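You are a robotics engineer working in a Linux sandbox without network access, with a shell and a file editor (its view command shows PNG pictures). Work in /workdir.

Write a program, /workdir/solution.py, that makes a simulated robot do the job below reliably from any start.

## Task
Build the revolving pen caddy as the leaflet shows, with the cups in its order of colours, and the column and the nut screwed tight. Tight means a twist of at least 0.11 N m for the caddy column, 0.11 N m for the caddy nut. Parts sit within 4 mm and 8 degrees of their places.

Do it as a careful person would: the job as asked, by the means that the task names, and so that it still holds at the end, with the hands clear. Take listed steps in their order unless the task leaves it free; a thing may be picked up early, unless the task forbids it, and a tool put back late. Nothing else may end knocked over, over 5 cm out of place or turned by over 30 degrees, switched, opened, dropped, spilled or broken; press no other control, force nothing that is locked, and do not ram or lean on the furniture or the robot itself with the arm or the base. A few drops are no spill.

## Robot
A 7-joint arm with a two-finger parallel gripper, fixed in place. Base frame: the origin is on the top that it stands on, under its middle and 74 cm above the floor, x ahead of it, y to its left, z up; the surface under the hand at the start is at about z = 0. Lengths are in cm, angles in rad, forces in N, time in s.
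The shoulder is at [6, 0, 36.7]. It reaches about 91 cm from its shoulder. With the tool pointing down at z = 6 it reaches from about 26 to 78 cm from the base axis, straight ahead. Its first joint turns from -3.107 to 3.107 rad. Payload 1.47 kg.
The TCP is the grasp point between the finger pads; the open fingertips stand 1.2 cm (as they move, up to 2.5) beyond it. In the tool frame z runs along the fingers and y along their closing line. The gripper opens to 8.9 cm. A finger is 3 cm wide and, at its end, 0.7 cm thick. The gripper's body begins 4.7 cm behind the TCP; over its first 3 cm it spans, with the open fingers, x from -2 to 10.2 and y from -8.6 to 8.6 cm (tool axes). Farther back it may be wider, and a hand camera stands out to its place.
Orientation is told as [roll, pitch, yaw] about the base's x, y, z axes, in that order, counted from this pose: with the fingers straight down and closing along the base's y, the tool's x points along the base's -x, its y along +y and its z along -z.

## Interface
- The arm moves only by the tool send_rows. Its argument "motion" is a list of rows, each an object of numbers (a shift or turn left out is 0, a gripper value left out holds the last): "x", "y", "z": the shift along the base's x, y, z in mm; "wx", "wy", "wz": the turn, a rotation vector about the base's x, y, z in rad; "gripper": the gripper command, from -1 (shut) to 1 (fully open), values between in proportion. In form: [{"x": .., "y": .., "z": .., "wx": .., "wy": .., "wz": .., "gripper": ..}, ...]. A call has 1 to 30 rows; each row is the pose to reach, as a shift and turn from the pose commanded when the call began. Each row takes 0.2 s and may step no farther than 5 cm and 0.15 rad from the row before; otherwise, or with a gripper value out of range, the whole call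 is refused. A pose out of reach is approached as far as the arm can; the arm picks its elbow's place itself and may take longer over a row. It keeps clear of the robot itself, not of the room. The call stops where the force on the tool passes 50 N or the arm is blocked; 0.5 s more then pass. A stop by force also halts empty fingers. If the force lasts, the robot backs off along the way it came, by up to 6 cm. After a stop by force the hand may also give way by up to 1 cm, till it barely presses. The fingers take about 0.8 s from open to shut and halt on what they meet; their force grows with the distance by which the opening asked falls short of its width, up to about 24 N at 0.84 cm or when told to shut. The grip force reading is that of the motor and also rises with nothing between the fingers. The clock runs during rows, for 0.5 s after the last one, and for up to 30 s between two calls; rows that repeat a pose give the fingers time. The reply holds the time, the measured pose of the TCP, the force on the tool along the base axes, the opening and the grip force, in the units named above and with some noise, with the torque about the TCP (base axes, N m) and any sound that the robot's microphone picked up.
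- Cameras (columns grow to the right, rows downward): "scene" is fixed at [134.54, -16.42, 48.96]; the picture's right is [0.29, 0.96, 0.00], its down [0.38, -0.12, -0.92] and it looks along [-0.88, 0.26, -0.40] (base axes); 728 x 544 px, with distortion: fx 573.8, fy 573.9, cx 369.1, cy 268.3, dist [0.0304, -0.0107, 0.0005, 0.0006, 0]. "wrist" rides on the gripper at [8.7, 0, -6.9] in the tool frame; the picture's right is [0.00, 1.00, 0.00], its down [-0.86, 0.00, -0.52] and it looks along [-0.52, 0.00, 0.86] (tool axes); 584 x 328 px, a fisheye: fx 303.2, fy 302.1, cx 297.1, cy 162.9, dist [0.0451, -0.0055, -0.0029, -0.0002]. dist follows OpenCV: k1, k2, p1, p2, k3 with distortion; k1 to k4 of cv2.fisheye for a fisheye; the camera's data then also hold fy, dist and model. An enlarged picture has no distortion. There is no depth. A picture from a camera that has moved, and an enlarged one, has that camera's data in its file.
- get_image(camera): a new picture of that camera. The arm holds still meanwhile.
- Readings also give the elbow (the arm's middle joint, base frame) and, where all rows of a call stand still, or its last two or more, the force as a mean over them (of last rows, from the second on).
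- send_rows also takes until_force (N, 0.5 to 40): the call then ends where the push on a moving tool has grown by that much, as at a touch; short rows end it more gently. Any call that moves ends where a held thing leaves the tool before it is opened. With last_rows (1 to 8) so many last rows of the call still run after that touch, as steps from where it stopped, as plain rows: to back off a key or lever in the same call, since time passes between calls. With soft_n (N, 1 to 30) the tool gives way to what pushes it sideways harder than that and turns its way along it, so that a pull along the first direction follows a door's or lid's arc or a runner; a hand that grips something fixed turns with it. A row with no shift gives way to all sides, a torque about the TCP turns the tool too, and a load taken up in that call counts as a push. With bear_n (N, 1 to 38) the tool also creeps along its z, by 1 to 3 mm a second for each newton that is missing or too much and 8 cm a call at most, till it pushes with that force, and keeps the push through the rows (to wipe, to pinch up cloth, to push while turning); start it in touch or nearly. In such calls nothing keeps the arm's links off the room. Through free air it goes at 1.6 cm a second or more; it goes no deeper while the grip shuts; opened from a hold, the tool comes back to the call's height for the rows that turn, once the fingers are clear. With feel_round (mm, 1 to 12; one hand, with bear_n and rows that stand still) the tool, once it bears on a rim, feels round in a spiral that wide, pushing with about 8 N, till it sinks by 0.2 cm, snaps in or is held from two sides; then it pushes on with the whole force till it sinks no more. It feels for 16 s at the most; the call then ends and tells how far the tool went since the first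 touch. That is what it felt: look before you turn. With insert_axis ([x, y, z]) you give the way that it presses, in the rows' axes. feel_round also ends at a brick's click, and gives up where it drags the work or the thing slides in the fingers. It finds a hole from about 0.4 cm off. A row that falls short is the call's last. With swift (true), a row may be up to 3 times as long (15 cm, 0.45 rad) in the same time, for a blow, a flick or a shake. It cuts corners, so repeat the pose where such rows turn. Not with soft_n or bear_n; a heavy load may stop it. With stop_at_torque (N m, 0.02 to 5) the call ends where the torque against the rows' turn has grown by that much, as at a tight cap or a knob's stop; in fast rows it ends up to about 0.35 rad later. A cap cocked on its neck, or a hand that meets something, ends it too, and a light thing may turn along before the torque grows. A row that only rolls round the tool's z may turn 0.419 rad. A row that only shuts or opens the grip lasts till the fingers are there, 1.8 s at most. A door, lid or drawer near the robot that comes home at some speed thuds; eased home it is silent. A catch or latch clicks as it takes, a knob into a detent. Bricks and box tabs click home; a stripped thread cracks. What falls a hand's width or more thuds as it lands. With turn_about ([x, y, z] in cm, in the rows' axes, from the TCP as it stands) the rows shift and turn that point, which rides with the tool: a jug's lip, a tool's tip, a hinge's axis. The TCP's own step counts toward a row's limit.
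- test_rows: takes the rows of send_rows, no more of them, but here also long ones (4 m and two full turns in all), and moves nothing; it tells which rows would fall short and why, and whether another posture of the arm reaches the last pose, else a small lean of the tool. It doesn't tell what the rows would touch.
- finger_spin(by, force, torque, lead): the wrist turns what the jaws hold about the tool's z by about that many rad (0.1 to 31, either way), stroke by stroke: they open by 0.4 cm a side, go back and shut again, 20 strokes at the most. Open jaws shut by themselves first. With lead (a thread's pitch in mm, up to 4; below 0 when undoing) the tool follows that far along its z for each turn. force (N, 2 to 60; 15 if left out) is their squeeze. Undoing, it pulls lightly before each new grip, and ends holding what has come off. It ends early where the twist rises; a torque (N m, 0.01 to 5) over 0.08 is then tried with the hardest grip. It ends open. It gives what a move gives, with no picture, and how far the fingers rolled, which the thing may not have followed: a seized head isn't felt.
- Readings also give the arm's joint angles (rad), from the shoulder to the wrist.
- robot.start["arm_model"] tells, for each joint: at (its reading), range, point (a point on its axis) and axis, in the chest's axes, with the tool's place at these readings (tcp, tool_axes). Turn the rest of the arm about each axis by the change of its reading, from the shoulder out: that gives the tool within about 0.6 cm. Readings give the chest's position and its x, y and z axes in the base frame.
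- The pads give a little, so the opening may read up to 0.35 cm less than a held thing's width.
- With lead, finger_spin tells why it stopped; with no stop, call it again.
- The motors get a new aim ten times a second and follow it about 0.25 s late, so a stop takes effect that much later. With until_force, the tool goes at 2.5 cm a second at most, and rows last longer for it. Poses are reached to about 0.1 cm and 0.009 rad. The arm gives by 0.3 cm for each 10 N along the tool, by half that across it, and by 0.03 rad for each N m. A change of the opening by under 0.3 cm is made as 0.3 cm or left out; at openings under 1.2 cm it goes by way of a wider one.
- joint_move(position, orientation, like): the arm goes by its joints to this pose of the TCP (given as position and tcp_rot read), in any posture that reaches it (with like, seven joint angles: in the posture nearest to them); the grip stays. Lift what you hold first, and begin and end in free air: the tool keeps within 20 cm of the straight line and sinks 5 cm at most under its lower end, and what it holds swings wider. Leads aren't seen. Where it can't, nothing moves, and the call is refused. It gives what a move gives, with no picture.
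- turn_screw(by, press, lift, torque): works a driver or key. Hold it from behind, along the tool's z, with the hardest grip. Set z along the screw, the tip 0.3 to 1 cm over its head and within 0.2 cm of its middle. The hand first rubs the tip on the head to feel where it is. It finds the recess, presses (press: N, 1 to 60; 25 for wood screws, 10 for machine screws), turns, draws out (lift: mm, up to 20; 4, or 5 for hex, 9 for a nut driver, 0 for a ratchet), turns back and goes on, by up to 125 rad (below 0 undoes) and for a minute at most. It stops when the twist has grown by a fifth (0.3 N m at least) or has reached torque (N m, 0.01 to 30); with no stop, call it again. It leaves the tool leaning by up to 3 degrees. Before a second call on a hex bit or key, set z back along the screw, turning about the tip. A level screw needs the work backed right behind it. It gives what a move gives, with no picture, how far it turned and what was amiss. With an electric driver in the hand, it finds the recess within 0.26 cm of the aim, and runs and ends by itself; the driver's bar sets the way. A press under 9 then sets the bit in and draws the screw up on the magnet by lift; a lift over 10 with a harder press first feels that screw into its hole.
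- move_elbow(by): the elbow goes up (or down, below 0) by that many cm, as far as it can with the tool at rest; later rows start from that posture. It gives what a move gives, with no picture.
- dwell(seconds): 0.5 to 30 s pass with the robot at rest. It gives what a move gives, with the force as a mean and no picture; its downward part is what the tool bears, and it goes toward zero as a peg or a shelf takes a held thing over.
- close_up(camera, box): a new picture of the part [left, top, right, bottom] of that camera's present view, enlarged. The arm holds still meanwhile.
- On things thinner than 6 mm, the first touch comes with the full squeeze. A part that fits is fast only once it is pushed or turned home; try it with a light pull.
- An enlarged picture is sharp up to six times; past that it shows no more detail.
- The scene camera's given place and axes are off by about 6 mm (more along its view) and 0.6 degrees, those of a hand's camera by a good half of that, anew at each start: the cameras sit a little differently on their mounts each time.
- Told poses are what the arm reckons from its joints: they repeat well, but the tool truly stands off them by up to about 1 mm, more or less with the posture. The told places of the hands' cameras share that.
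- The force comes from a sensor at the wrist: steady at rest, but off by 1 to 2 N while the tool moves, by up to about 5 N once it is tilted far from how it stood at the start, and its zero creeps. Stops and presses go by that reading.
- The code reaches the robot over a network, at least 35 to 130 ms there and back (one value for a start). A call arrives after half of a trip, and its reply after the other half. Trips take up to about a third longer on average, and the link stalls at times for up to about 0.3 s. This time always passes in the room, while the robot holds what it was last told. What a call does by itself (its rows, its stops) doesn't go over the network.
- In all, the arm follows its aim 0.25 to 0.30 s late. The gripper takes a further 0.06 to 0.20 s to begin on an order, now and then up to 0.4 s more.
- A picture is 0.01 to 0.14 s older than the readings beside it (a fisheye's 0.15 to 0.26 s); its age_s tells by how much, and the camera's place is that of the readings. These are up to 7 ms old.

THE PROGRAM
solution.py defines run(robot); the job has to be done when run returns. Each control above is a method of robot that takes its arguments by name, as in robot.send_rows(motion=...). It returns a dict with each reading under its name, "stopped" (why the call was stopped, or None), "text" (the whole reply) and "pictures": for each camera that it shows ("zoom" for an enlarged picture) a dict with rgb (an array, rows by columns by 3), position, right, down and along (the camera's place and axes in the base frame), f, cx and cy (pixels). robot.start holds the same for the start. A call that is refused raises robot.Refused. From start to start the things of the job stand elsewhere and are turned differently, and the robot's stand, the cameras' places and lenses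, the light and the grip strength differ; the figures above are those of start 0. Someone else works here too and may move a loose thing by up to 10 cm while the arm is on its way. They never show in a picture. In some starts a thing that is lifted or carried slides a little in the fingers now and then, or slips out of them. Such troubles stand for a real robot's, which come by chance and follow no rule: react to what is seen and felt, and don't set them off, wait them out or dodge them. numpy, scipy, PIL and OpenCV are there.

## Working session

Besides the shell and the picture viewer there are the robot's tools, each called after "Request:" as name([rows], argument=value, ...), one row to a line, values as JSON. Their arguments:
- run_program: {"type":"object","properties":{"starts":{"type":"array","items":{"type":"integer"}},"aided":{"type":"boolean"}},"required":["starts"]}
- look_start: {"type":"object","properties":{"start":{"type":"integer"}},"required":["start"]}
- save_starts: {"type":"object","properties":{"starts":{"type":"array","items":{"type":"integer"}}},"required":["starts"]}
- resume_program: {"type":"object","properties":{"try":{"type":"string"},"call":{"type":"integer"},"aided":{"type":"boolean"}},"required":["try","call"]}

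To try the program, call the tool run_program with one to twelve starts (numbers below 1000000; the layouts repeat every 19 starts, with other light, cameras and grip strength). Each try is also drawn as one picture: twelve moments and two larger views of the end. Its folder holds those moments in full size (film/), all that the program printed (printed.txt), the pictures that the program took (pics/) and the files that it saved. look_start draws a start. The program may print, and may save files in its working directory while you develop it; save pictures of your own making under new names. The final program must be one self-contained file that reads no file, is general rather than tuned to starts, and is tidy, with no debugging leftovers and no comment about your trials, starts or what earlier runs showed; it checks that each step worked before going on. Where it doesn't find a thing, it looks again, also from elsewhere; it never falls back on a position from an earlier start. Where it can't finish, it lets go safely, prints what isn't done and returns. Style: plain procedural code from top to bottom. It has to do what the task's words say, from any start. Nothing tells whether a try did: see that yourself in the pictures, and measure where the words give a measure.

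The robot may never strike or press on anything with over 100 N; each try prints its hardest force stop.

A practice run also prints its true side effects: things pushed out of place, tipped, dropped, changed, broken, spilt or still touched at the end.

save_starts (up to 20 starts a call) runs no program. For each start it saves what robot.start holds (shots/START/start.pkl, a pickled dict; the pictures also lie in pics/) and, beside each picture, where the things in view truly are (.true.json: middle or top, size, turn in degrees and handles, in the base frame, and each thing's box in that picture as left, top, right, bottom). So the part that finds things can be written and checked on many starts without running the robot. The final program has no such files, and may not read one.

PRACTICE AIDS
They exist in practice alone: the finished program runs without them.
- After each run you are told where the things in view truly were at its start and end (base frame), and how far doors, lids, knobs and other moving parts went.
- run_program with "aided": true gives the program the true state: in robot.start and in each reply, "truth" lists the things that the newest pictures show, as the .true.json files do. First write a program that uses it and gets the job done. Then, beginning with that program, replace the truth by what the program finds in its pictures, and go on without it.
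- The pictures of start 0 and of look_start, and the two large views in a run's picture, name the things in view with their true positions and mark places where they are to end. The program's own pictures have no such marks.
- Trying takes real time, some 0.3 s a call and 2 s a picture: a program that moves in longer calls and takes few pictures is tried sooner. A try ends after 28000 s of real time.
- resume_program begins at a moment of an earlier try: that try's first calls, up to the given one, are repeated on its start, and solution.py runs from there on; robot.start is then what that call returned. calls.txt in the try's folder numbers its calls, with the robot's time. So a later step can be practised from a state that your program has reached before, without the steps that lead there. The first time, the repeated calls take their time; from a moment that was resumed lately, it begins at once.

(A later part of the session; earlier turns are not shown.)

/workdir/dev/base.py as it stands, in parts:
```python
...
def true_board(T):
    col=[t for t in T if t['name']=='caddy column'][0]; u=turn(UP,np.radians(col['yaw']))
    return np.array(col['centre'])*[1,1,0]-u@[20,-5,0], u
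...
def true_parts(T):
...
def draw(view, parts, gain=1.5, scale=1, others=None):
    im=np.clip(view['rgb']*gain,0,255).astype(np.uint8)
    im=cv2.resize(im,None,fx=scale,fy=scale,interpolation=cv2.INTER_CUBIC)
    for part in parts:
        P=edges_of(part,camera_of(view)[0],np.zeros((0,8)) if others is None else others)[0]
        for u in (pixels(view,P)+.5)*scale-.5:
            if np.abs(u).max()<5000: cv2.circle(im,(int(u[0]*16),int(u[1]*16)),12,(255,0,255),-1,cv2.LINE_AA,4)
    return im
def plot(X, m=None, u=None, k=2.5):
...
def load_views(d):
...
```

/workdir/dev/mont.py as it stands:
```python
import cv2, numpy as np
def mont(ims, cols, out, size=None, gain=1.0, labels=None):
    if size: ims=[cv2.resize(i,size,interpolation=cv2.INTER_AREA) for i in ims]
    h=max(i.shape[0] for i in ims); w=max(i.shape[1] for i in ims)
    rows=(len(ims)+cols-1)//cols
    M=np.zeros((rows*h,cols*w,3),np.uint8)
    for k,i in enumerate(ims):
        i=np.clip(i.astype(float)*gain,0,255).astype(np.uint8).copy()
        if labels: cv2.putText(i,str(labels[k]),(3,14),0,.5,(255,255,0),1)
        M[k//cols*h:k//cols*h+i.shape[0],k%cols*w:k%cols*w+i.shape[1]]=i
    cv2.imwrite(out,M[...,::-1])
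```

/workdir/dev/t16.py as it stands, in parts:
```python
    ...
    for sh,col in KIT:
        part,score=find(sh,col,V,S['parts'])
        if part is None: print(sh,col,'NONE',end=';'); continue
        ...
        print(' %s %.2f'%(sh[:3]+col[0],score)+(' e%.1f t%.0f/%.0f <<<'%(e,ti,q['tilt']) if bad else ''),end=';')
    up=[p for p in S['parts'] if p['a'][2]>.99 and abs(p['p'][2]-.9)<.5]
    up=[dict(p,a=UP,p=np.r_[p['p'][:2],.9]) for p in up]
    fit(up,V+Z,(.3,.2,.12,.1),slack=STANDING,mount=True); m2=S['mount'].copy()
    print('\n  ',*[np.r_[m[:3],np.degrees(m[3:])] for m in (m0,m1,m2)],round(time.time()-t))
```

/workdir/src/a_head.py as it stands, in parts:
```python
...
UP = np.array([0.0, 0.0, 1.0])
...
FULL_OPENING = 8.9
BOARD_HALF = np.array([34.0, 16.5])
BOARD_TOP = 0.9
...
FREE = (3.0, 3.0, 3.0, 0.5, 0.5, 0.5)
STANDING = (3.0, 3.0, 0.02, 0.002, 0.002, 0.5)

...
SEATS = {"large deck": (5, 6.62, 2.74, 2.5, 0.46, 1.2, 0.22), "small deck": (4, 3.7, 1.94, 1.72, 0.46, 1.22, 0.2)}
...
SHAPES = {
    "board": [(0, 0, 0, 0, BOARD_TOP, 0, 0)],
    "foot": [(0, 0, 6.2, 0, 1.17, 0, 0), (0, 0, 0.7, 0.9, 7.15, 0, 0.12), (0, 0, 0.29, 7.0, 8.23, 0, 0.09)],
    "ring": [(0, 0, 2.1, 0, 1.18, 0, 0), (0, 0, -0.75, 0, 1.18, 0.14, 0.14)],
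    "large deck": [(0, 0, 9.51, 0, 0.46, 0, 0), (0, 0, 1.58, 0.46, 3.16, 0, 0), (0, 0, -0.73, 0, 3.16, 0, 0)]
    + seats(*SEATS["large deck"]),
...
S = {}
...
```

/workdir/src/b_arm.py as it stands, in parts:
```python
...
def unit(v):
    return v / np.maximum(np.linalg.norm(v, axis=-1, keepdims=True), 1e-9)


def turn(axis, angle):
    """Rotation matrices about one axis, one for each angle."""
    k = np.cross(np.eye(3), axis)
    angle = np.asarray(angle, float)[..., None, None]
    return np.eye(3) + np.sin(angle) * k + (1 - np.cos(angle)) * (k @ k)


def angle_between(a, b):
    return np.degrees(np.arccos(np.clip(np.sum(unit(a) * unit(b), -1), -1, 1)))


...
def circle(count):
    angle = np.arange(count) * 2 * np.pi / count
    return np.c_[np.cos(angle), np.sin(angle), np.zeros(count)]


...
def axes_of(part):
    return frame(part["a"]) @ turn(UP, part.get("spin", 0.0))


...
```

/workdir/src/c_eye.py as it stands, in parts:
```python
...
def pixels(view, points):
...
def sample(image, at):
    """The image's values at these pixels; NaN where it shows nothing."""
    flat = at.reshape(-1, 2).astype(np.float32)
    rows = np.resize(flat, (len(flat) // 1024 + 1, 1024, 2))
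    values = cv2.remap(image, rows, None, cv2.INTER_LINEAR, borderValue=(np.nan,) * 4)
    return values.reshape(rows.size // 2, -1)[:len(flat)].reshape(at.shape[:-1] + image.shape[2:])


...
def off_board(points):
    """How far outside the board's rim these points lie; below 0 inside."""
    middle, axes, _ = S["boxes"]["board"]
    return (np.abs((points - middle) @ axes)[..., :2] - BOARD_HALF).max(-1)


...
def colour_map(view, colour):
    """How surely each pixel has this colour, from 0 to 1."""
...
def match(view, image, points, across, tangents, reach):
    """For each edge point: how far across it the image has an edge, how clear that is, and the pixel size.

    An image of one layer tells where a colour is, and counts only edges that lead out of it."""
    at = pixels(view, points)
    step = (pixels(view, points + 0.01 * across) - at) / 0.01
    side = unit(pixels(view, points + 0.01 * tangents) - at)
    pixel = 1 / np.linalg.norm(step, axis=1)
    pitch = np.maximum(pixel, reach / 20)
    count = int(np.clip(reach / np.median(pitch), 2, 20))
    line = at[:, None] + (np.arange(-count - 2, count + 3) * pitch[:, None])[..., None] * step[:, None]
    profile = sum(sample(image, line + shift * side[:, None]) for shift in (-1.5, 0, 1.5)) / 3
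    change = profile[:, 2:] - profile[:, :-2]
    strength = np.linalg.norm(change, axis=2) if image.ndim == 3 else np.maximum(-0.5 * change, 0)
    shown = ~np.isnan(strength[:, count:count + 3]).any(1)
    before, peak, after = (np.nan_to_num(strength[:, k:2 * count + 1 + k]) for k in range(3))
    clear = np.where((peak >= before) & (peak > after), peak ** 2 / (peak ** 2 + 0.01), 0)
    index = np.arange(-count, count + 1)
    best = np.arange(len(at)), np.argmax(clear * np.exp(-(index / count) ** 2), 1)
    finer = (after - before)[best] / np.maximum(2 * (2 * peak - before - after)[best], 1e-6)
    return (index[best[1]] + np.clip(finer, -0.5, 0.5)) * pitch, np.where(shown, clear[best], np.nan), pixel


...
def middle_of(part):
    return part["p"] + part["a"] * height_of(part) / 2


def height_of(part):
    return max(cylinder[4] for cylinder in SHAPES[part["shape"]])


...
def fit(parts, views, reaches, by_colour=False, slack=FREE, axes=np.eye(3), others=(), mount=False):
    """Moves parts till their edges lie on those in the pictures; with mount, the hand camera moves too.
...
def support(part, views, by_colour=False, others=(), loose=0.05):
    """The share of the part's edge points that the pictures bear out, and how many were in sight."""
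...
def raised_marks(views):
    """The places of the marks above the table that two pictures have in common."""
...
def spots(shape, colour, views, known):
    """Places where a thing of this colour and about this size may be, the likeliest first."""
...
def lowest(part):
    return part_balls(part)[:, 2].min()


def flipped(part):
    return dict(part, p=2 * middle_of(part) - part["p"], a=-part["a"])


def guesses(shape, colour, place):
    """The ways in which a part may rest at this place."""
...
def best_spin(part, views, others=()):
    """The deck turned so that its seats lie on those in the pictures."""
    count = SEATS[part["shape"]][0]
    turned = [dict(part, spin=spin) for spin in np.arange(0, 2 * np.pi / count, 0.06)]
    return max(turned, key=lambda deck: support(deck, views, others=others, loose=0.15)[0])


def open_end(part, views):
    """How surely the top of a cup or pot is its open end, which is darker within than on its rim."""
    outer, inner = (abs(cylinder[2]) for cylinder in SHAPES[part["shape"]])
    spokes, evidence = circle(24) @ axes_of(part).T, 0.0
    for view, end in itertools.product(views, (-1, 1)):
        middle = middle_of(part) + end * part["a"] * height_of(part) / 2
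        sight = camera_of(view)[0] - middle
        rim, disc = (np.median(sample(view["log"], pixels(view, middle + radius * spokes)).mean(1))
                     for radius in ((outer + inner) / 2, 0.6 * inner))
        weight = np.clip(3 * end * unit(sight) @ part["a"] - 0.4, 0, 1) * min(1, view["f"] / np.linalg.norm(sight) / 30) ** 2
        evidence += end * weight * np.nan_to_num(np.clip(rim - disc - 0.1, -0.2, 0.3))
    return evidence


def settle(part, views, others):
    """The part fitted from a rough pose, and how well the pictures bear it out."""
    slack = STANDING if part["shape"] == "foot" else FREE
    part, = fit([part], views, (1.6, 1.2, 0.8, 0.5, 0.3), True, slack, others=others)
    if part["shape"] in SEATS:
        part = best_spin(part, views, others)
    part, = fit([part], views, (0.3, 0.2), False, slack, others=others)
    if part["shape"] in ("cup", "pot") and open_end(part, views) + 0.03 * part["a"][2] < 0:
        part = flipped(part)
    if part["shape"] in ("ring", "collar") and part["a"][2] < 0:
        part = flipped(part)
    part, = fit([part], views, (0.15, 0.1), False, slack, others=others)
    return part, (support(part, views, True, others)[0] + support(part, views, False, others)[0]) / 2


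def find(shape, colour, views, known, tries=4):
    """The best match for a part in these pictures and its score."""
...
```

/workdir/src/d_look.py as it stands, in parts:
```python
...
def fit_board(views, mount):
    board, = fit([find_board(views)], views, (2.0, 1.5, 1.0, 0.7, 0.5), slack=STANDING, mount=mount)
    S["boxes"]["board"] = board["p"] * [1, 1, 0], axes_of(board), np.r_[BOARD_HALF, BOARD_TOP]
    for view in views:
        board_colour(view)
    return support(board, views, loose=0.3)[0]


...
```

View /workdir/dev/a.png

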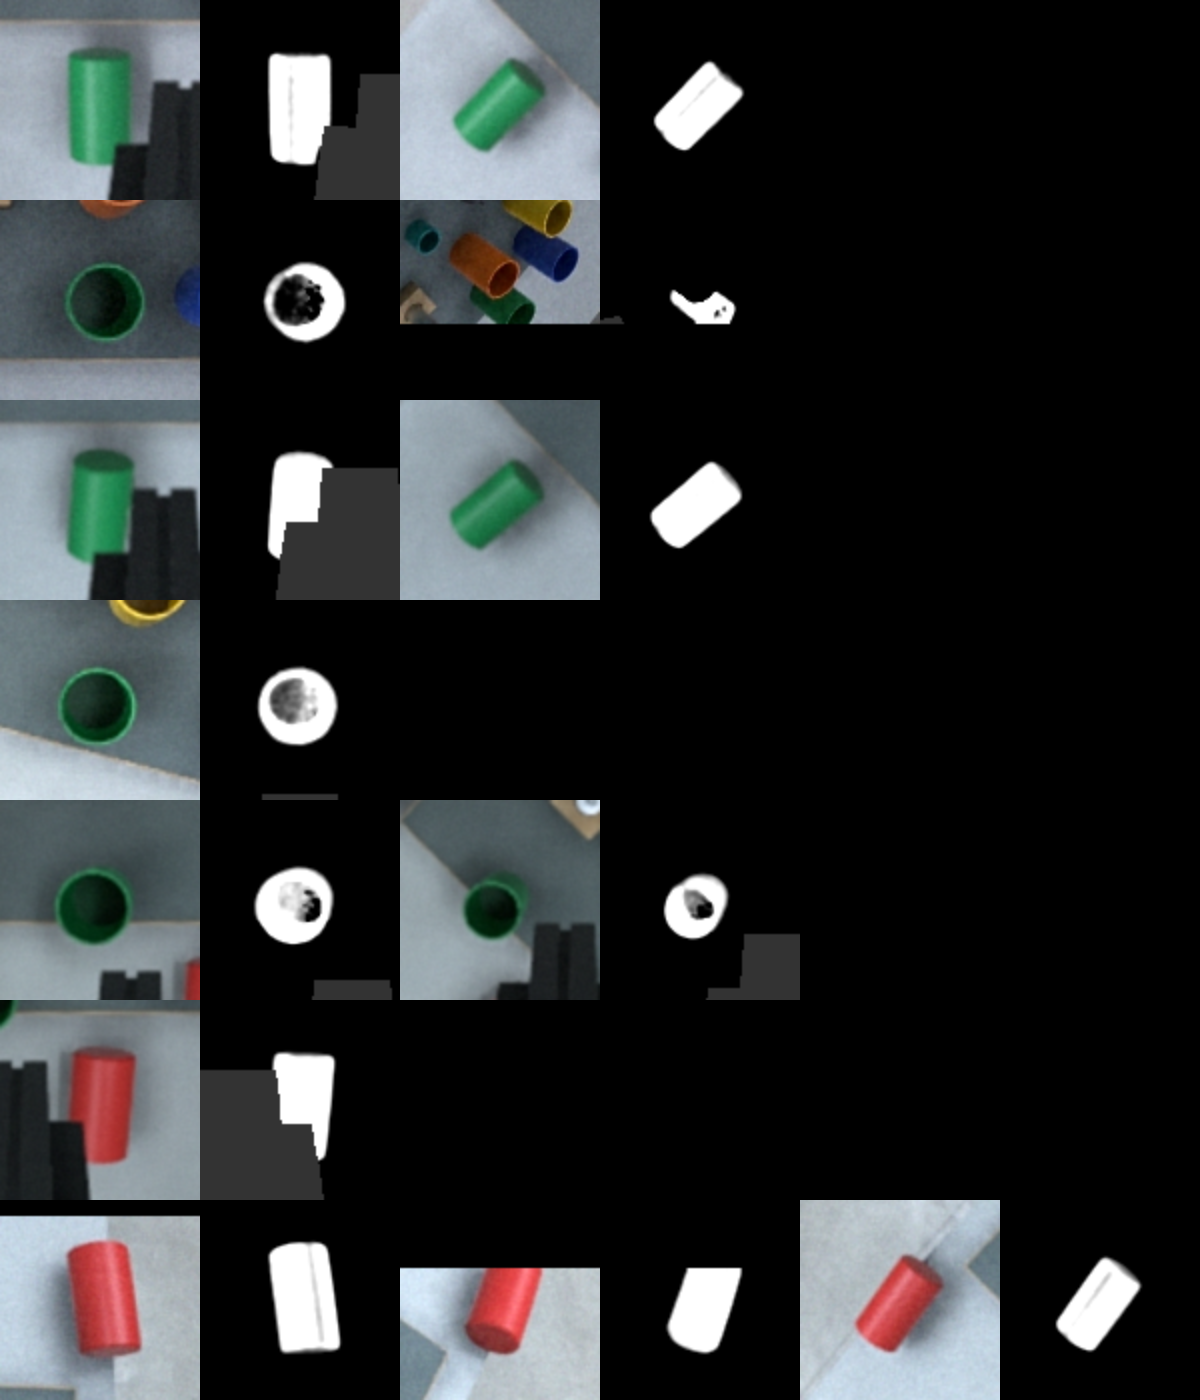

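```bash
cd /workdir && cat > dev/t18.py <<'E'
exec(open('dev/base.py').read())
ims=[]
for s,col in ((1,'green'),(5,'green'),(18,'red')):
    V,G,T=load_views(f'009_start{s}'); fit_board(V,True); P=true_parts(T)
    foot,sc=find('foot','dark',V,[]); Z=G['caddy foot'][1]
    foot,=fit([foot],Z,(.8,.6,.4,.3,.2,.12,.1),slack=STANDING,mount=True)
    q=[p for p in P if p['colour']==col][0]; place=spots('cup',col,V,[])[0]
    vs=[v for v in V if not np.isnan(sample(v['log'],pixels(v,place))[0])]
    print(s,[t for t in T if t['name']==col+' pen cup'][0])
    R=[]
    for g in guesses('cup',col,place):
        a,=fit([g],vs,(1.6,1.2,.8,.5,.3),True); b,sc=settle(g,vs,[])
        print('  ',middle_of(g),g['a'],'->',middle_of(a),a['a'],round(support(a,vs,True)[0],2),'->',middle_of(b),round(sc,2),lowest(b).round(1)); R.append((sc,a))
    a=max(R,key=lambda r:r[0])[1]
    for v in vs[:3]:
        x,y=(pixels(v,q['c'])*4).astype(int); ims.append(cv2.copyMakeBorder(draw(v,[a],1.4,4),200,200,200,200,0)[y:y+400,x:x+400])
mont(ims,4,'dev/a.png')
E
python dev/t18.py
```

```text
1 {'name': 'green pen cup', 'centre': [43.9, 50.0, 2.4], 'size': [4.8, 4.8, 8.0], 'yaw': -2.0, 'tilt': 90, 'foot_top_z': [-1.0, 5.7]}
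   [44.05 51.61  4.  ] [0. 0. 1.] -> [44.34 50.87  0.22] [-0.11  0.57  0.81] 0.67 -> [44.12 50.26  1.72] 0.62 -2.9
   [44.05 51.61  2.4 ] [1. 0. 0.] -> [44.   51.15  4.94] [ 0.99 -0.11  0.01] 0.1 -> [44.19 51.82  3.3 ] 0.16 0.7
   [44.05 51.61  2.4 ] [0.71 0.71 0.  ] -> [44.33 50.92  0.23] [-0.1   0.59  0.8 ] 0.68 -> [44.1  50.23  1.78] 0.61 -2.8
   [44.05 51.61  2.39] [0. 1. 0.] -> [44.39 51.14  0.2 ] [ 0.07  0.95 -0.29] 0.77 -> [44.05 50.33  2.12] 0.6 -1.4
   [44.05 51.61  2.37] [-0.71  0.71  0.  ] -> [44.98 50.78  1.44] [-0.47  0.82 -0.34] 0.17 -> [44.62 50.35  2.79] 0.2 -1.0
5 {'name': 'green pen cup', 'centre': [1.3, 50.6, 4.9], 'size': [4.8, 4.8, 8.0], 'yaw': 2.0, 'tilt': 0, 'foot_top_z': [0.9, 8.9]}
   [ 0.18 50.48  4.89] [0. 0. 1.] -> [ 1.39 50.93  5.1 ] [-0.01 -0.05  1.  ] 0.94 -> [ 1.07 50.97  1.24] 0.47 -2.8
   [ 0.18 50.48  3.3 ] [1. 0. 0.] -> [-0.53 50.91 10.58] [ 0.57 -0.05 -0.82] 0.4 -> [-0.78 51.12  9.43] 0.29 4.8
   [ 0.18 50.48  3.3 ] [0.71 0.71 0.  ] -> [ 0.44 49.06  9.72] [ 0.26  0.55 -0.79] 0.34 -> [ 0.35 49.17  9.61] 0.21 5.0
   [ 0.18 50.48  3.29] [0. 1. 0.] -> [ 1.33 48.85  9.9 ] [-0.02  0.61 -0.79] 0.34 -> [ 1.12 49.07  5.76] 0.23 1.1
   [ 0.18 50.48  3.27] [-0.71  0.71  0.  ] -> [ 0.14 52.09 10.14] [-0.38  0.44  0.81] 0.4 -> [ 0.15 52.15  4.56] 0.3 -0.0
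18 {'name': 'red pen cup', 'centre': [49.9, 50.5, 2.4], 'size': [4.8, 4.8, 8.0], 'yaw': 5.0, 'tilt': 90, 'foot_top_z': [-0.3, 5.1]}
   [50.47 51.45  4.  ] [0. 0. 1.] -> [49.99 51.05  1.91] [-0.35  0.33  0.88] 0.61 -> [50.32 51.59  0.82] 0.54 -3.8
   [50.47 51.45  2.4 ] [1. 0. 0.] -> [51.59 52.97  2.37] [0.97 0.07 0.23] 0.32 -> [52.33 54.25 -0.47] 0.24 -4.2
   [50.47 51.45  2.4 ] [0.71 0.71 0.  ] -> [50.66 51.74  0.06] [ 0.12  0.89 -0.44] 0.71 -> [50.22 51.23  1.12] 0.66 -2.2
   [50.47 51.45  2.39] [0. 1. 0.] -> [50.59 51.53  0.18] [-0.12  0.99  0.08] 0.78 -> [50.26 51.09  1.08] 0.62 -1.4
   [50.47 51.45  2.37] [-0.71  0.71  0.  ] -> [50.47 51.6   0.43] [-0.25  0.86  0.45] 0.71 -> [50.14 51.07  1.33] 0.64 -2.8
```

View /workdir/dev/a.png

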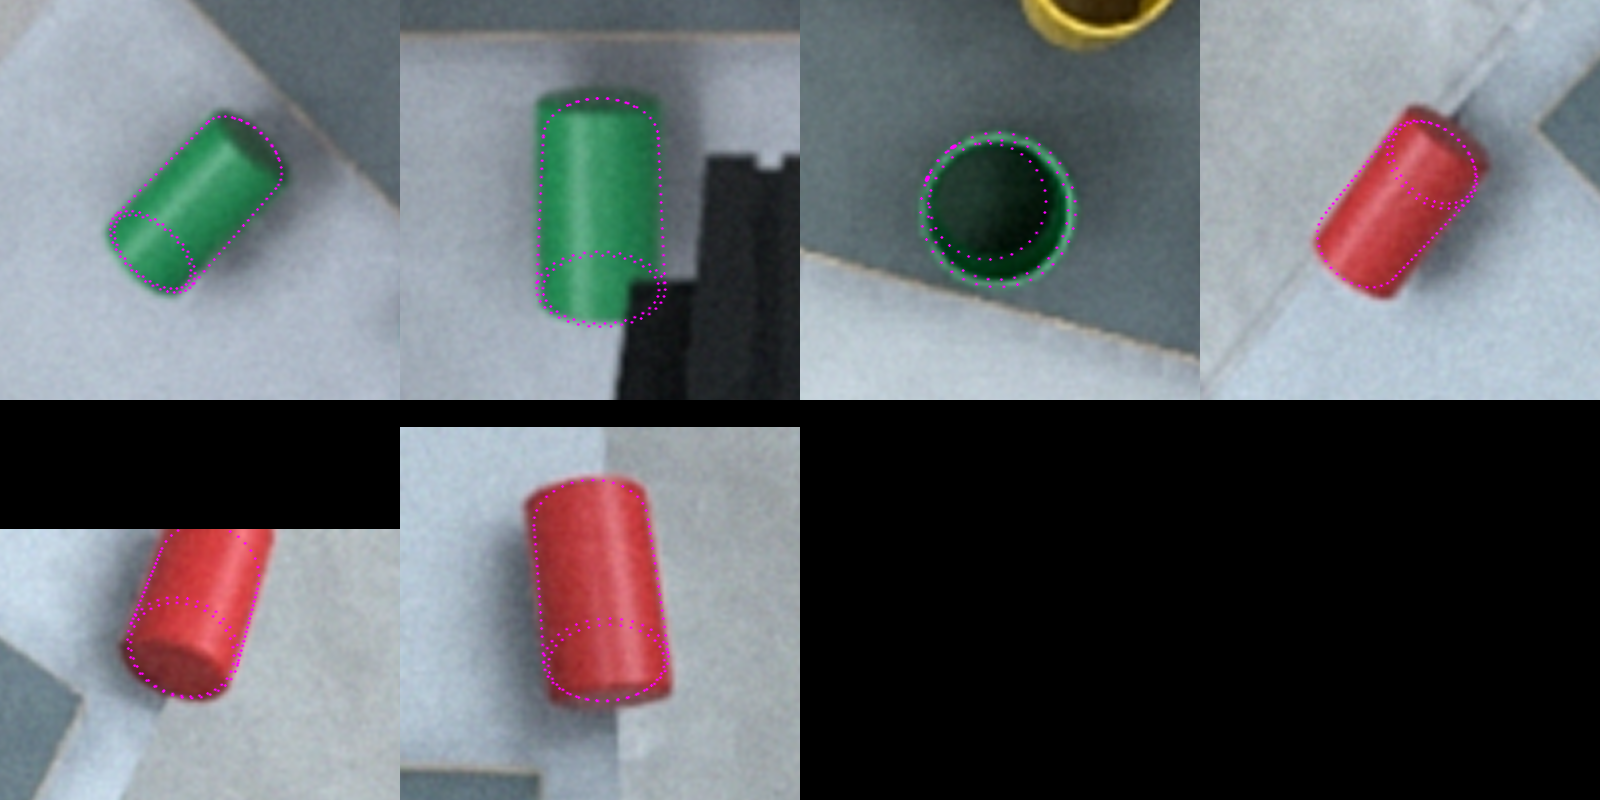

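```bash
cd /workdir && python - <<'E'
s=open('src/a_head.py').read()
s=s.replace("STANDING = (3.0","RESTING = (3.0, 3.0, 0.06, 0.025, 0.025, 0.5)\nSTANDING = (3.0")
open('src/a_head.py','w').write(s)
s=open('src/c_eye.py').read()
s=s.replace('''slack = STANDING if part["shape"] == "foot" else FREE
    part, = fit([part], views, (1.6, 1.2, 0.8, 0.5, 0.3), True, slack, others=others)
''','''slack = STANDING if part["shape"] == "foot" else RESTING if lowest(part) < 1.5 else FREE
    for reaches in ((1.6, 1.2, 0.8, 0.6), (0.5, 0.4, 0.3)):
        part, = fit([part], views, reaches, True, slack, others=others)
''')
s=s.replace('''    clear = np.where((peak >= before) & (peak > after), peak ** 2 / (peak ** 2 + 0.01), 0)
''','''    clear = np.where((peak >= before) & (peak > after), peak ** 2 / (peak ** 2 + 0.01), 0)
    if image.ndim == 2:
        clear *= peak > 0.5 * peak.max(1, keepdims=True)
''')
open('src/c_eye.py','w').write(s)
s=open('dev/t16.py').read()
s=s.replace("fit_board(V,True)","fit_board(V,False)")
s=s[:s.index("    up=[p for")]+'''    print('\\n   close:',end='')
    for k,(t,vs) in G.items():
        if t.get('tilt',0)<3: continue
        q=true_parts([t])[0]; part,score=find(q['shape'],q['colour'],vs[:2],[p for p in S['parts'] if np.linalg.norm(middle_of(p)-q['c'])>2.5])
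        if part is None: print(k,'NONE'); continue
        e=np.linalg.norm(middle_of(part)-q['c']); ti=angle_between(part['a'],UP)
        print(' %s %.2f e%.2f t%.0f/%.0f%s'%(q['shape'],score,e,ti,q['tilt'],' <<<' if e>.3 or abs(ti-q['tilt'])>4 else ''),end=';')
    print()
'''
open('dev/t16.py','w').write(s)
E
(python dev/t16.py 1 6 17 0 2 3 > /tmp/o1.txt &  python dev/t16.py 5 9 11 13 14 18 > /tmp/o2.txt; wait); cat /tmp/o1.txt /tmp/o2.txt
```

```text
1 foot 0.65 [ 0.06  0.13 -0.01]
 cupb 0.67; cupg 0.47 e1.5 t15/90 <<<; cupy 0.55; cupr 0.56; cupo 0.55; rinb 0.77; pott 0.64; pott 0.67; pott 0.57; pott 0.66; larw 0.61; smaw 0.64; colb 0.73; nutd 0.61;
   close: cup 0.68 e0.16 t90/90; nut 0.59 e0.05 t89/90;
6 foot 0.59 [ 0.06 -0.13  0.03]
 cupb 0.65; cupg 0.57; cupy 0.63; cupr 0.55; cupo 0.60 e0.6 t2/0 <<<; rinb 0.72; pott 0.68; pott 0.67; pott 0.64; pott 0.68; larw 0.62; smaw 0.60; colb 0.67; nutd 0.63;
   close: nut 0.70 e0.10 t90/90;
17 foot 0.53 [ 0.01  0.04 -0.04]
 cupb 0.63; cupg 0.61; cupy 0.65; cupr 0.60; cupo 0.63; rinb 0.64 e0.2 t5/18 <<<; pott 0.66; pott 0.55; pott 0.53; pott 0.52; larw 0.57; smaw 0.58; colb 0.73; nutd 0.60;
   close: ring 0.88 e0.10 t18/18; nut 0.65 e0.05 t90/90;
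0 foot 0.45 [-0.01 -0.12  0.04]
 cupb 0.70; cupg 0.66 e0.7 t0/0 <<<; cupy 0.62; cupr 0.60; cupo 0.69; rinb 0.77; pott 0.68 e0.6 t13/21 <<<; pott 0.71; pott 0.65; pott 0.67; larw 0.60; smaw 0.66; colb 0.70; nutd 0.64;
   close: pot 0.82 e0.14 t21/21; nut 0.70 e0.14 t90/90;
2 foot 0.67 [-0.01 -0.06  0.05]
 cupb 0.73; cupg 0.38 e2.6 t85/0 <<<; cupy 0.67; cupr 0.56; cupo 0.66; rinb 0.67; pott 0.66; pott 0.64; pott 0.64; pott 0.69; larw 0.63; smaw 0.62; colb 0.69 e0.3 t4/24 <<<; nutd 0.66;
   close: collar 0.58 e0.14 t8/24 <<<; pot 0.84 e0.13 t22/23; nut 0.37 e0.16 t96/90 <<<;
3 foot 0.6 [-0.05  0.11  0.05]
 cupb 0.71; cupg 0.61; cupy 0.61; cupr 0.53; cupo 0.55; rinb 0.77; pott 0.63; pott 0.62; pott 0.66; pott 0.58; larw 0.62; smaw 0.63; colb 0.84; nutd 0.62;
   close: cup 0.70 e0.11 t90/90; nut 0.62 e0.10 t90/90;
5 foot 0.52 [-0.01  0.12 -0.05]
 cupb 0.74; cupg 0.72; cupy 0.70; cupr 0.61; cupo 0.67; rinb 0.70 e0.5 t3/18 <<<; pott 0.68; pott 0.73; pott 0.72; pott 0.68; larw 0.69; smaw 0.69; colb 0.81; nutd 0.65;
   close: ring 0.71 e0.20 t15/18; pot 0.85 e0.20 t20/20; nut 0.40 e1.55 t91/90 <<<;
9 foot 0.57 [-0.04 -0.05  0.12]
 cupb 0.60; cupg 0.56; cupy 0.70; cupr 0.54; cupo 0.55; rinb 0.77; pott 0.74; pott 0.67; pott 0.66; pott 0.70; larw 0.67; smaw 0.67; colb 0.63 e0.4 t3/22 <<<; nutd 0.56;
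   close: collar 0.55 e0.16 t5/22 <<<; pot 0.77 e0.15 t90/90; pot 0.78 e0.21 t90/90; nut 0.53 e0.15 t90/90;
11 foot 0.59 [ 0.01 -0.14  0.07]
 cupb 0.62; cupg 0.53; cupy 0.59; cupr 0.60; cupo 0.54; rinb 0.77; pott 0.66; pott 0.65; pott 0.56; pott 0.53 e0.4 t8/30 <<<; larw 0.62; smaw 0.62; colb 0.81; nutd 0.46;
   close: pot 0.82 e0.16 t29/30; pot 0.76 e0.15 t91/90; nut 0.65 e0.22 t90/90;
13 foot 0.42 [ 0.1  -0.04 -0.06]
 cupb 0.63; cupg 0.58; cupy 0.61; cupr 0.65; cupo 0.56; rinb 0.80; pott 0.66 e0.6 t9/19 <<<; pott 0.66; pott 0.69; pott 0.67; larw 0.66; smaw 0.67; colb 0.82; nutd 0.64;
   close: cup 0.72 e0.17 t90/90; pot 0.81 e0.13 t19/19; pot 0.73 e0.14 t90/90; nut 0.61 e0.14 t89/90;
14 foot 0.44 [ 0.   -0.09  0.07]
 cupb 0.58 e0.6 t3/0 <<<; cupg 0.57; cupy 0.58; cupr 0.53; cupo 0.61; rinb 0.84; pott 0.71; pott 0.65; pott 0.61; pott 0.64; larw 0.68; smaw 0.66; colb 0.87; nutd 0.51;
   close: pot 0.82 e0.08 t19/19; nut 0.38 e0.65 t174/90 <<<;
18 foot 0.28 [-0.72 -0.38  0.05]
 cupb 0.45 e2.0 t82/0 <<<; cupg 0.26 e1.1 t3/0 <<<; cupy 0.47 e0.9 t2/0 <<<; cupr 0.49 e1.0 t86/90 <<<; cupo 0.40 e0.9 t0/0 <<<; rinb 0.57 e1.0 t2/0 <<<; pott 0.51 e1.1 t3/0 <<<; pott 0.47 e1.0 t3/0 <<<; pott 0.42 e1.2 t5/0 <<<; pott 0.32 e0.9 t4/0 <<<; larw 0.42 e1.0 t2/0 <<<; smaw 0.38 e1.0 t1/0 <<<; colb 0.54 e80.9 t84/31 <<<; nutd 0.70 e20.6 t91/99 <<<;
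   close: collar 0.32 e0.86 t3/31 <<<; cup 0.35 e1.89 t94/90 <<<; nut 0.39 e0.66 t96/99 <<<;
```

```bash
cd /workdir && cat > dev/t19.py <<'E'
exec(open('dev/base.py').read())
ims=[]
for s in (2,5,14,9,11):
    V,G,T=load_views(f'009_start{s}'); fit_board(V,True); P=true_parts(T)
    foot,sc=find('foot','dark',V,[]); Z=G['caddy foot'][1]
    foot,=fit([foot],Z,(.8,.6,.4,.3,.2,.12,.1),slack=STANDING,mount=True)
    t,vs=G['caddy nut']; part,score=find('nut','dark',vs[:2],[]); print(s,score,spots('nut','dark',vs[:2],[]),t['centre'])
    for v in vs[:2]:
        ims+=[draw(v,[part],1.8,.6),cv2.resize(np.dstack([np.uint8(np.nan_to_num(colour_map(v,'dark'),nan=.2)*255)]*3),None,fx=.6,fy=.6)]
mont(ims,4,'dev/a.png')
E
python dev/t19.py
```

```text
2 0.6580768616919213 [array([22.16, 22.91,  1.68])] [21.9, 23.9, 2.4]
5 0.7093969131976013 [array([16.44, 51.91,  1.76]), array([14.32, 48.37,  1.75])] [16.3, 52.8, 2.4]
14 0.6703435251521215 [array([ 14.8 , -22.04,   1.67]), array([ 14.8 , -29.11,   1.69])] [13.9, -22.8, 2.4]
9 0.5272388678883764 [array([ -3.54, -22.52,   1.69]), array([ -0.36, -24.29,   4.  ])] [-3.1, -22.6, 1.5]
11 0.34802385854067686 [array([15.15, 43.23,  1.72])] [16.5, 43.6, 2.4]
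```

View /workdir/dev/a.png

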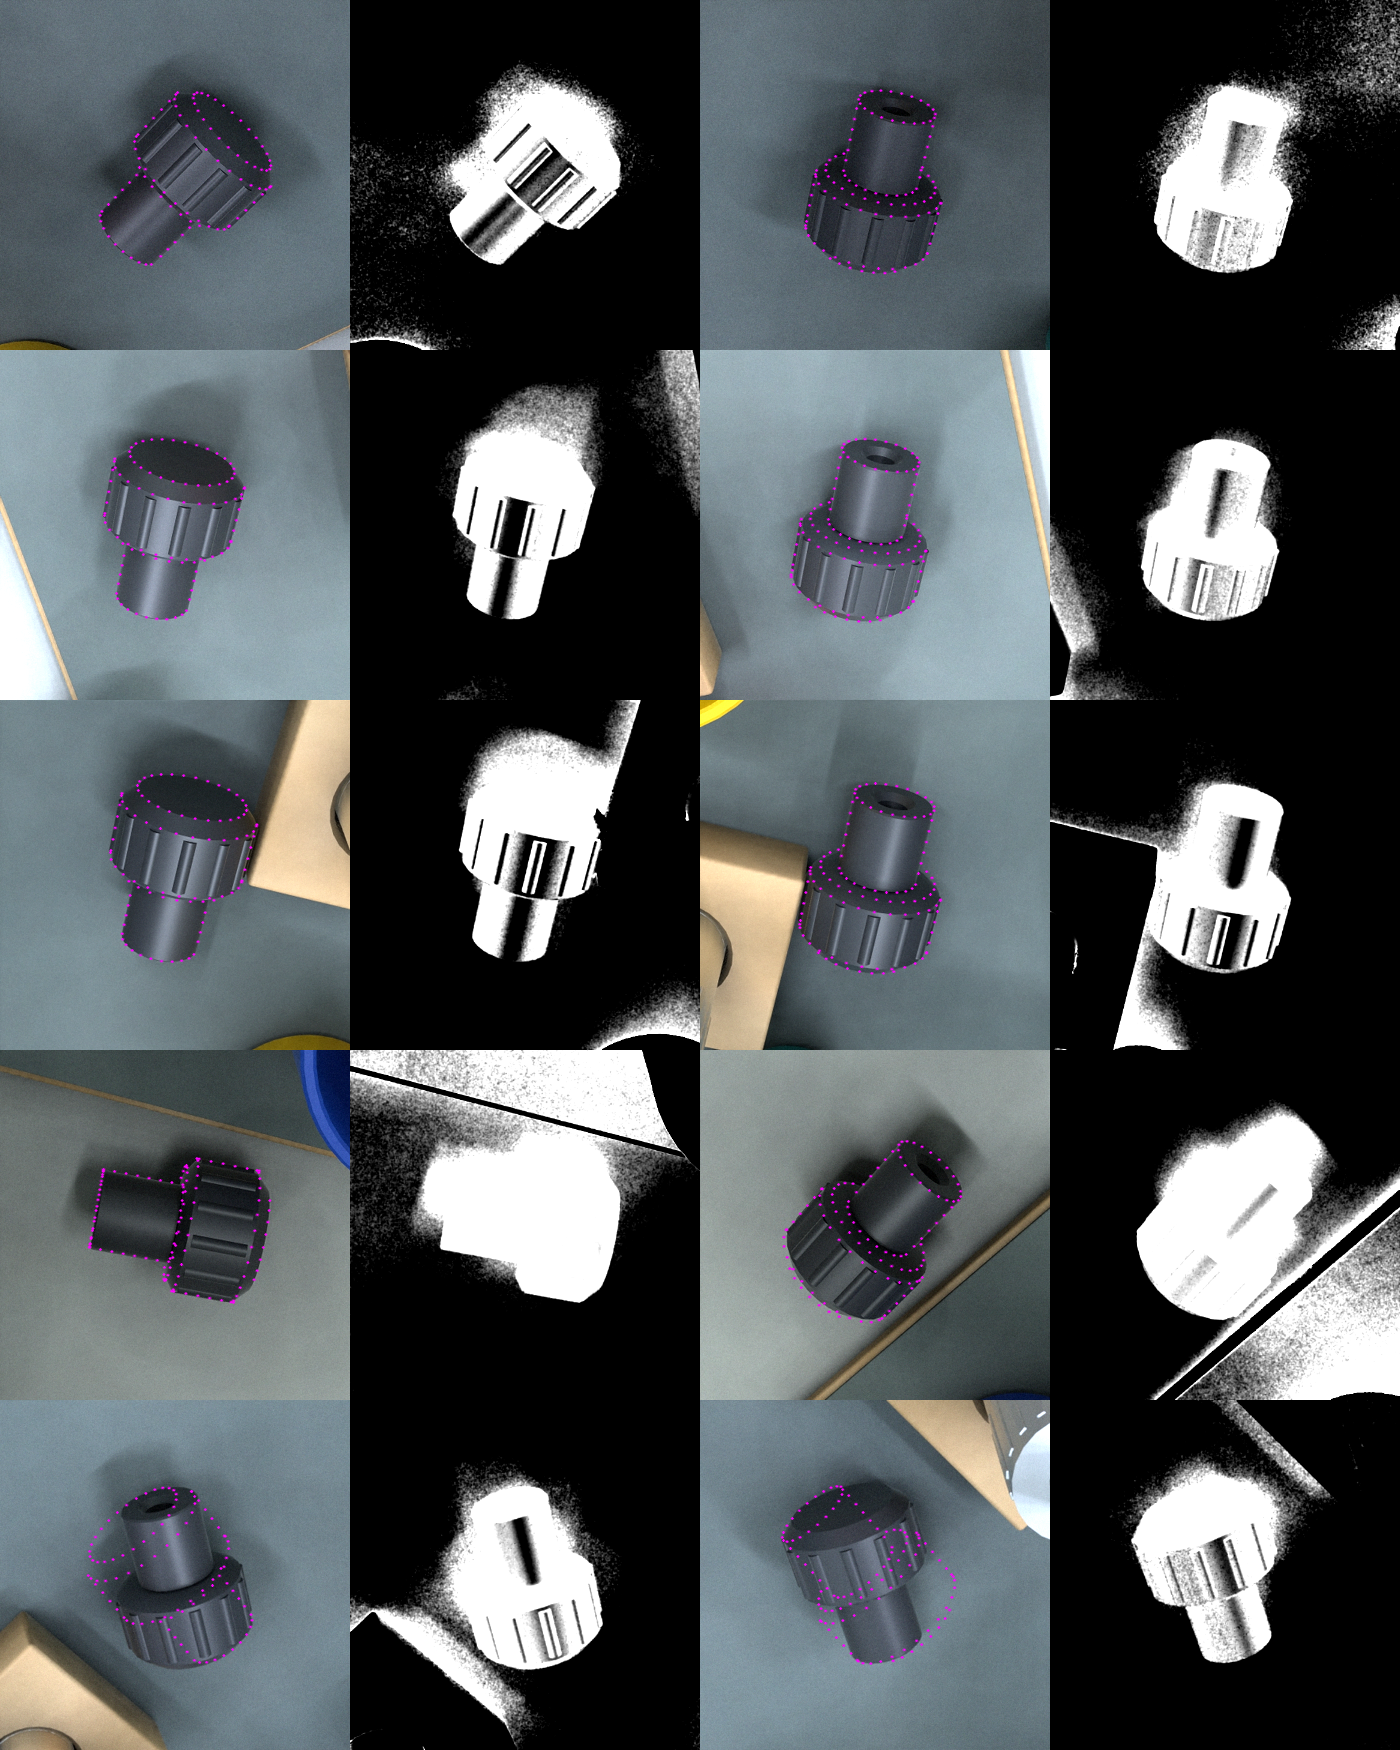

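```bash
cd /workdir && python - <<'E'
s=open('src/c_eye.py').read()
a=s.index('def open_end(')
s=s[:a]+'''def sharpness(view, place):
    """Pixels per cm at this place."""
    return view["f"] / np.linalg.norm(view["position"] - place)


def open_end(part, views):
    """How surely the top of a cup or pot is its open end, which is darker within than on its rim."""
    outer, inner = (abs(cylinder[2]) for cylinder in SHAPES[part["shape"]])
    spokes, evidence = circle(24) @ axes_of(part).T, 0.0
    for view, end in itertools.product(views, (-1, 1)):
        middle = middle_of(part) + end * part["a"] * height_of(part) / 2
        rim, disc = (np.median(sample(view["log"], pixels(view, middle + radius * spokes)).mean(1))
                     for radius in ((outer + inner) / 2, 0.6 * inner))
        facing = np.clip(3 * end * unit(view["position"] - middle) @ part["a"] - 0.4, 0, 1)
        darker = np.nan_to_num(np.clip(rim - disc - 0.1, -0.2, 0.3))
        evidence += end * facing * darker * min(1, sharpness(view, middle) / 30) ** 2
    return evidence


def score_of(part, views, others):
    """How well the pictures bear a part out, from 0 to 1."""
    share = 0.2 if part["colour"] in ("dark", "steel") else 0.4
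    by_colour = support(part, views, True, others)[0] if part["colour"] != "steel" else 0.5
    return share * by_colour + (1 - share) * support(part, views, False, others)[0]


def settle(part, views, others, by_colour=True):
    """The part fitted from a rough pose, and its score.  Only sharp pictures can tilt or lift it much."""
    sharp = max(sharpness(view, part["p"]) for view in views) > 15
    rough, fine = (STANDING,) * 2 if part["shape"] == "foot" else (RESTING, FREE if sharp else RESTING)
    if lowest(part) > 1.5:
        rough = fine = FREE
    by_colour &= part["colour"] != "steel"
    part, = fit([part], views, (1.6, 1.2, 0.8, 0.6)[not by_colour:], by_colour, rough, others=others)
    part, = fit([part], views, (0.6, 0.5, 0.4, 0.3), by_colour, fine, others=others)
    if part["shape"] in SEATS:
        part = best_spin(part, views, others)
    part, = fit([part], views, (0.3, 0.2), False, fine, others=others)
    if part["shape"] in ("cup", "pot") and open_end(part, views) + 0.03 * part["a"][2] < 0:
        part = flipped(part)
    if part["shape"] in ("ring", "collar") and part["a"][2] < 0:
        part = flipped(part)
    part, = fit([part], views, (0.15, 0.1), False, fine, others=others)
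    return part, score_of(part, views, others) * (lowest(part) > -0.7)


def best_fit(shape, colour, place, views, known, first=()):
    """The best match for a part near this place, and its score; the first guesses may be given."""
    views = [view for view in views if not np.isnan(sample(view["log"], pixels(view, place + 1.5 * circle(4)))).all()]
    views = sorted(views, key=lambda view: -sharpness(view, place))[:4]
    others = [other for other in known if np.linalg.norm(other["p"] - place) < 22]
    best = None, 0.0
    for starts, by_colour in ((first, False), (first, True), (None, True), (None, False), (None, False)):
        if views and best[1] < 0.58:
            starts = guesses(shape, colour, place) if starts is None else starts
            best = max([best] + [settle(start, views, others, by_colour) for start in starts], key=lambda b: b[1])
            place = (place + middle_of(best[0])) / 2 if best[0] else place
    return best


def find(shape, colour, views, known):
    """Matches for a part in these pictures with their scores, the best first."""
    found = []
    for place in spots(shape, colour, views, known)[:4]:
        part, score = best_fit(shape, colour, place, views, known)
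        if part:
            found.append((part, score - 0.01 * max(0, off_board(place) - 5)))
            if found[-1][1] > 0.58:
                break
    return sorted(found, key=lambda f: -f[1])
'''
open('src/c_eye.py','w').write(s)
s=open('src/a_head.py').read()
s=s.replace("BOARD_HALF = np.array([34.0, 16.5])","BOARD_HALF = np.array([33.9, 16.4])")
open('src/a_head.py','w').write(s)
E
cat > dev/t20.py <<'E'
exec(open('dev/base.py').read())
for s in (1,6,17,18,0,13):
    V,G,T=load_views(f'009_start{s}'); fit_board(V,True)
    foot=find('foot','dark',V,[])[0][0]; Z=G['caddy foot'][1]
    foot,=fit([foot],Z,(.8,.6,.4,.3,.2,.12,.1),slack=STANDING,mount=True); m=S['mount'].copy()
    b=dict(shape='board',p=S['boxes']['board'][0],a=UP,spin=np.arctan2(*S['boxes']['board'][1][1::-1,0]))
    out=[]
    for d in (0,.1,.2,.3):
        BOARD_HALF=np.array([34,16.5])-d; S['mount']=m.copy()
        b2,=fit([b],V,(1,.7,.5),slack=STANDING,mount=True); out.append((S['mount'][2]-m[2],support(b2,V,loose=.1)[0]))
    print(s,np.round(out,2).tolist())
E
python dev/t20.py
```

```text
1 [[-0.5, 0.81], [-0.23, 0.83], [0.04, 0.85], [0.31, 0.85]]
6 [[-0.58, 0.72], [-0.29, 0.74], [-0.01, 0.75], [0.24, 0.74]]
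17 [[-0.53, 0.74], [-0.26, 0.73], [-0.03, 0.73], [0.21, 0.72]]
18 [[-0.57, 0.8], [-0.3, 0.84], [-0.03, 0.85], [0.24, 0.83]]
0 [[-0.53, 0.81], [-0.27, 0.82], [-0.01, 0.83], [0.24, 0.81]]
13 [[-0.59, 0.77], [-0.31, 0.78], [-0.03, 0.79], [0.25, 0.79]]
```

```bash
cd /workdir && sed -i 's/BOARD_HALF = np.array(\[33.9, 16.4\])/BOARD_HALF = np.array([33.8, 16.3])/' src/a_head.py && sed -i 's/np.r_\[BOARD_HALF, BOARD_TOP\]/np.r_[BOARD_HALF + 0.2, BOARD_TOP]/' src/d_look.py && sed -i "s/fit_board(V,False)/fit_board(V,True)/; s/foot,sc=find('foot','dark',V,\[\])/foot,sc=find('foot','dark',V,[])[0]/; s/part,score=find(sh,col,V,S\['parts'\])/part,score=(find(sh,col,V,S['parts'])+[(None,0)])[0]/; s/part,score=find(q\['shape'\],q\['colour'\],vs\[:2\],/part,score=best_fit(q['shape'],q['colour'],q['c']+[.6,-.5,-.3],vs[:2],/" dev/t16.py && (python dev/t16.py 1 6 17 0 2 3 > /tmp/o1.txt &  python dev/t16.py 5 9 11 13 14 18 > /tmp/o2.txt; wait); cat /tmp/o1.txt /tmp/o2.txt
```

```text
1 foot 0.66 [0.06 0.13 0.08]
 cupb 0.66; cupg 0.57; cupy 0.58; cupr 0.56; cupo 0.57; rinb 0.75; pott 0.64; pott 0.63; pott 0.66; pott 0.53; larw 0.57; smaw 0.61; colb 0.70; nutd 0.62;
   close: cup 0.66 e0.06 t90/90; nut 0.60 e0.13 t89/90;
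6 foot 0.66 [ 0.06 -0.13  0.04]
 cupb 0.62; cupg 0.56; cupy 0.64; cupr 0.55; cupo 0.60 e0.6 t2/0 <<<; rinb 0.72; pott 0.66; pott 0.68; pott 0.66; pott 0.63; larw 0.58; smaw 0.59; colb 0.66; nutd 0.61;
   close: nut 0.69 e0.10 t90/90;
17 foot 0.66 [0.   0.04 0.02]
 cupb 0.62; cupg 0.61; cupy 0.67; cupr 0.61; cupo 0.64; rinb 0.62 e0.2 t3/18 <<<; pott 0.65; pott 0.57; pott 0.55; pott 0.52; larw 0.55; smaw 0.56; colb 0.73; nutd 0.64;
   close: ring 0.87 e0.08 t18/18; nut 0.68 e0.06 t90/90;
0 foot 0.69 [-0.01 -0.12  0.01]
 cupb 0.69; cupg 0.66 e0.7 t0/0 <<<; cupy 0.62; cupr 0.61; cupo 0.68; rinb 0.77; pott 0.67 e0.7 t13/21 <<<; pott 0.69; pott 0.64; pott 0.67; larw 0.57; smaw 0.63; colb 0.70; nutd 0.62;
   close: pot 0.82 e0.14 t21/21; nut 0.73 e0.13 t90/90;
2 foot 0.69 [-0.   -0.06  0.03]
 cupb 0.71; cupg 0.40 e2.6 t85/0 <<<; cupy 0.67; cupr 0.56; cupo 0.66; rinb 0.67; pott 0.64; pott 0.62; pott 0.62; pott 0.67; larw 0.60; smaw 0.61; colb 0.67 e0.3 t2/24 <<<; nutd 0.66;
   close: collar 0.87 e0.16 t24/24; pot 0.85 e0.12 t22/23; nut 0.69 e0.09 t90/90;
3 foot 0.6 [-0.05  0.11  0.07]
 cupb 0.69; cupg 0.62; cupy 0.62; cupr 0.54; cupo 0.56; rinb 0.77; pott 0.62; pott 0.62; pott 0.64; pott 0.58; larw 0.57; smaw 0.57; colb 0.82; nutd 0.62;
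   close: cup 0.69 e0.11 t90/90; nut 0.63 e0.11 t90/90;
5 foot 0.63 [-0.    0.12  0.08]
 cupb 0.65; cupg 0.71; cupy 0.68; cupr 0.60; cupo 0.63; rinb 0.68 e0.5 t4/18 <<<; pott 0.65; pott 0.66; pott 0.67; pott 0.66; larw 0.63; smaw 0.64; colb 0.79; nutd 0.60;
   close: ring 0.85 e0.11 t18/18; pot 0.85 e0.15 t20/20; nut 0.70 e0.17 t90/90;
9 foot 0.71 [-0.04 -0.05  0.08]
 cupb 0.53; cupg 0.55; cupy 0.70; cupr 0.53; cupo 0.56; rinb 0.75; pott 0.66; pott 0.73; pott 0.68; pott 0.63; larw 0.64; smaw 0.63; colb 0.62 e0.4 t3/22 <<<; nutd 0.57;
   close: collar 0.87 e0.15 t22/22; pot 0.78 e0.11 t90/90; pot 0.77 e0.17 t90/90; nut 0.61 e0.11 t90/90;
11 foot 0.6 [ 0.01 -0.14  0.08]
 cupb 0.61; cupg 0.53; cupy 0.59; cupr 0.60; cupo 0.53; rinb 0.75; pott 0.67; pott 0.62; pott 0.55; pott 0.52 e0.4 t7/30 <<<; larw 0.57; smaw 0.57; colb 0.80; nutd 0.55;
   close: pot 0.82 e0.16 t29/30; pot 0.76 e0.15 t91/90; nut 0.66 e0.22 t90/90;
13 foot 0.67 [ 0.1  -0.04  0.09]
 cupb 0.64; cupg 0.58; cupy 0.63; cupr 0.67; cupo 0.57; rinb 0.78; pott 0.69; pott 0.63; pott 0.67; pott 0.66; larw 0.62; smaw 0.64; colb 0.82; nutd 0.64;
   close: cup 0.70 e0.03 t90/90; pot 0.81 e0.09 t19/19; pot 0.73 e0.06 t90/90; nut 0.64 e0.15 t89/90;
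14 foot 0.68 [ 0.01 -0.09  0.08]
 cupb 0.57 e0.7 t1/0 <<<; cupg 0.55; cupy 0.61; cupr 0.53; cupo 0.60; rinb 0.82; pott 0.67; pott 0.63; pott 0.61; pott 0.63; larw 0.63; smaw 0.62; colb 0.84; nutd 0.55;
   close: pot 0.82 e0.08 t19/19; nut 0.68 e0.13 t90/90;
18 foot 0.67 [-0.07 -0.02  0.06]
 cupb 0.68; cupg 0.55; cupy 0.49; cupr 0.55; cupo 0.62; rinb 0.65; pott 0.59; pott 0.58; pott 0.63; pott 0.55; larw 0.57; smaw 0.55; colb 0.56 e0.5 t1/31 <<<; nutd 0.64;
   close: collar 0.56 e0.15 t11/31 <<<; cup 0.81 e0.13 t90/90; nut 0.71 e0.08 t99/99;
```

```bash
cd /workdir && cat > dev/t21.py <<'E'
exec(open('dev/base.py').read())
ims=[]
for s in (0,1,2,3,5,6,9,11,13,14,17,18):
    V,G,T=load_views(f'009_start{s}'); fit_board(V,True); m,u,_=S['boxes']['board']
    X=raised_marks(V); X=X[off_board(X)>3]
    im=plot(X,m,u,2.5); f=lambda p:(int((p[0]+40)*2.5),int((80-p[1])*2.5))
    L=[t for t in T if 'leaflet' in t['name'] or 'shirt' in t['name']]
    for t in L:
        A=turn(UP,np.radians(t['yaw'])); c=np.array(t['centre'])+(np.array([[1,1,0],[1,-1,0],[-1,-1,0],[-1,1,0]])*t['size']/2)@A.T
        cv2.polylines(im,[np.array([f(p) for p in c])],True,(255,0,255),1)
    ims.append(im); 
    print(s,len(X),{t['name']:(((np.array(t['centre'])-true_board(T)[0])@true_board(T)[1]).round(0).tolist(),t['size'],round((t['yaw']-np.degrees(np.arctan2(*true_board(T)[1][1::-1,0])))%360)) for t in L})
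mont(ims,4,'dev/b.png',labels=[str(s) for s in (0,1,2,3,5,6,9,11,13,14,17,18)])
E
python dev/t21.py
```

```text
Traceback (most recent call last):
  File "/workdir/dev/t21.py", line 9, in <module>
    A=turn(UP,np.radians(t['yaw'])); c=np.array(t['centre'])+(np.array([[1,1,0],[1,-1,0],[-1,-1,0],[-1,1,0]])*t['size']/2)@A.T
                         ~^^^^^^^
KeyError: 'yaw'
```

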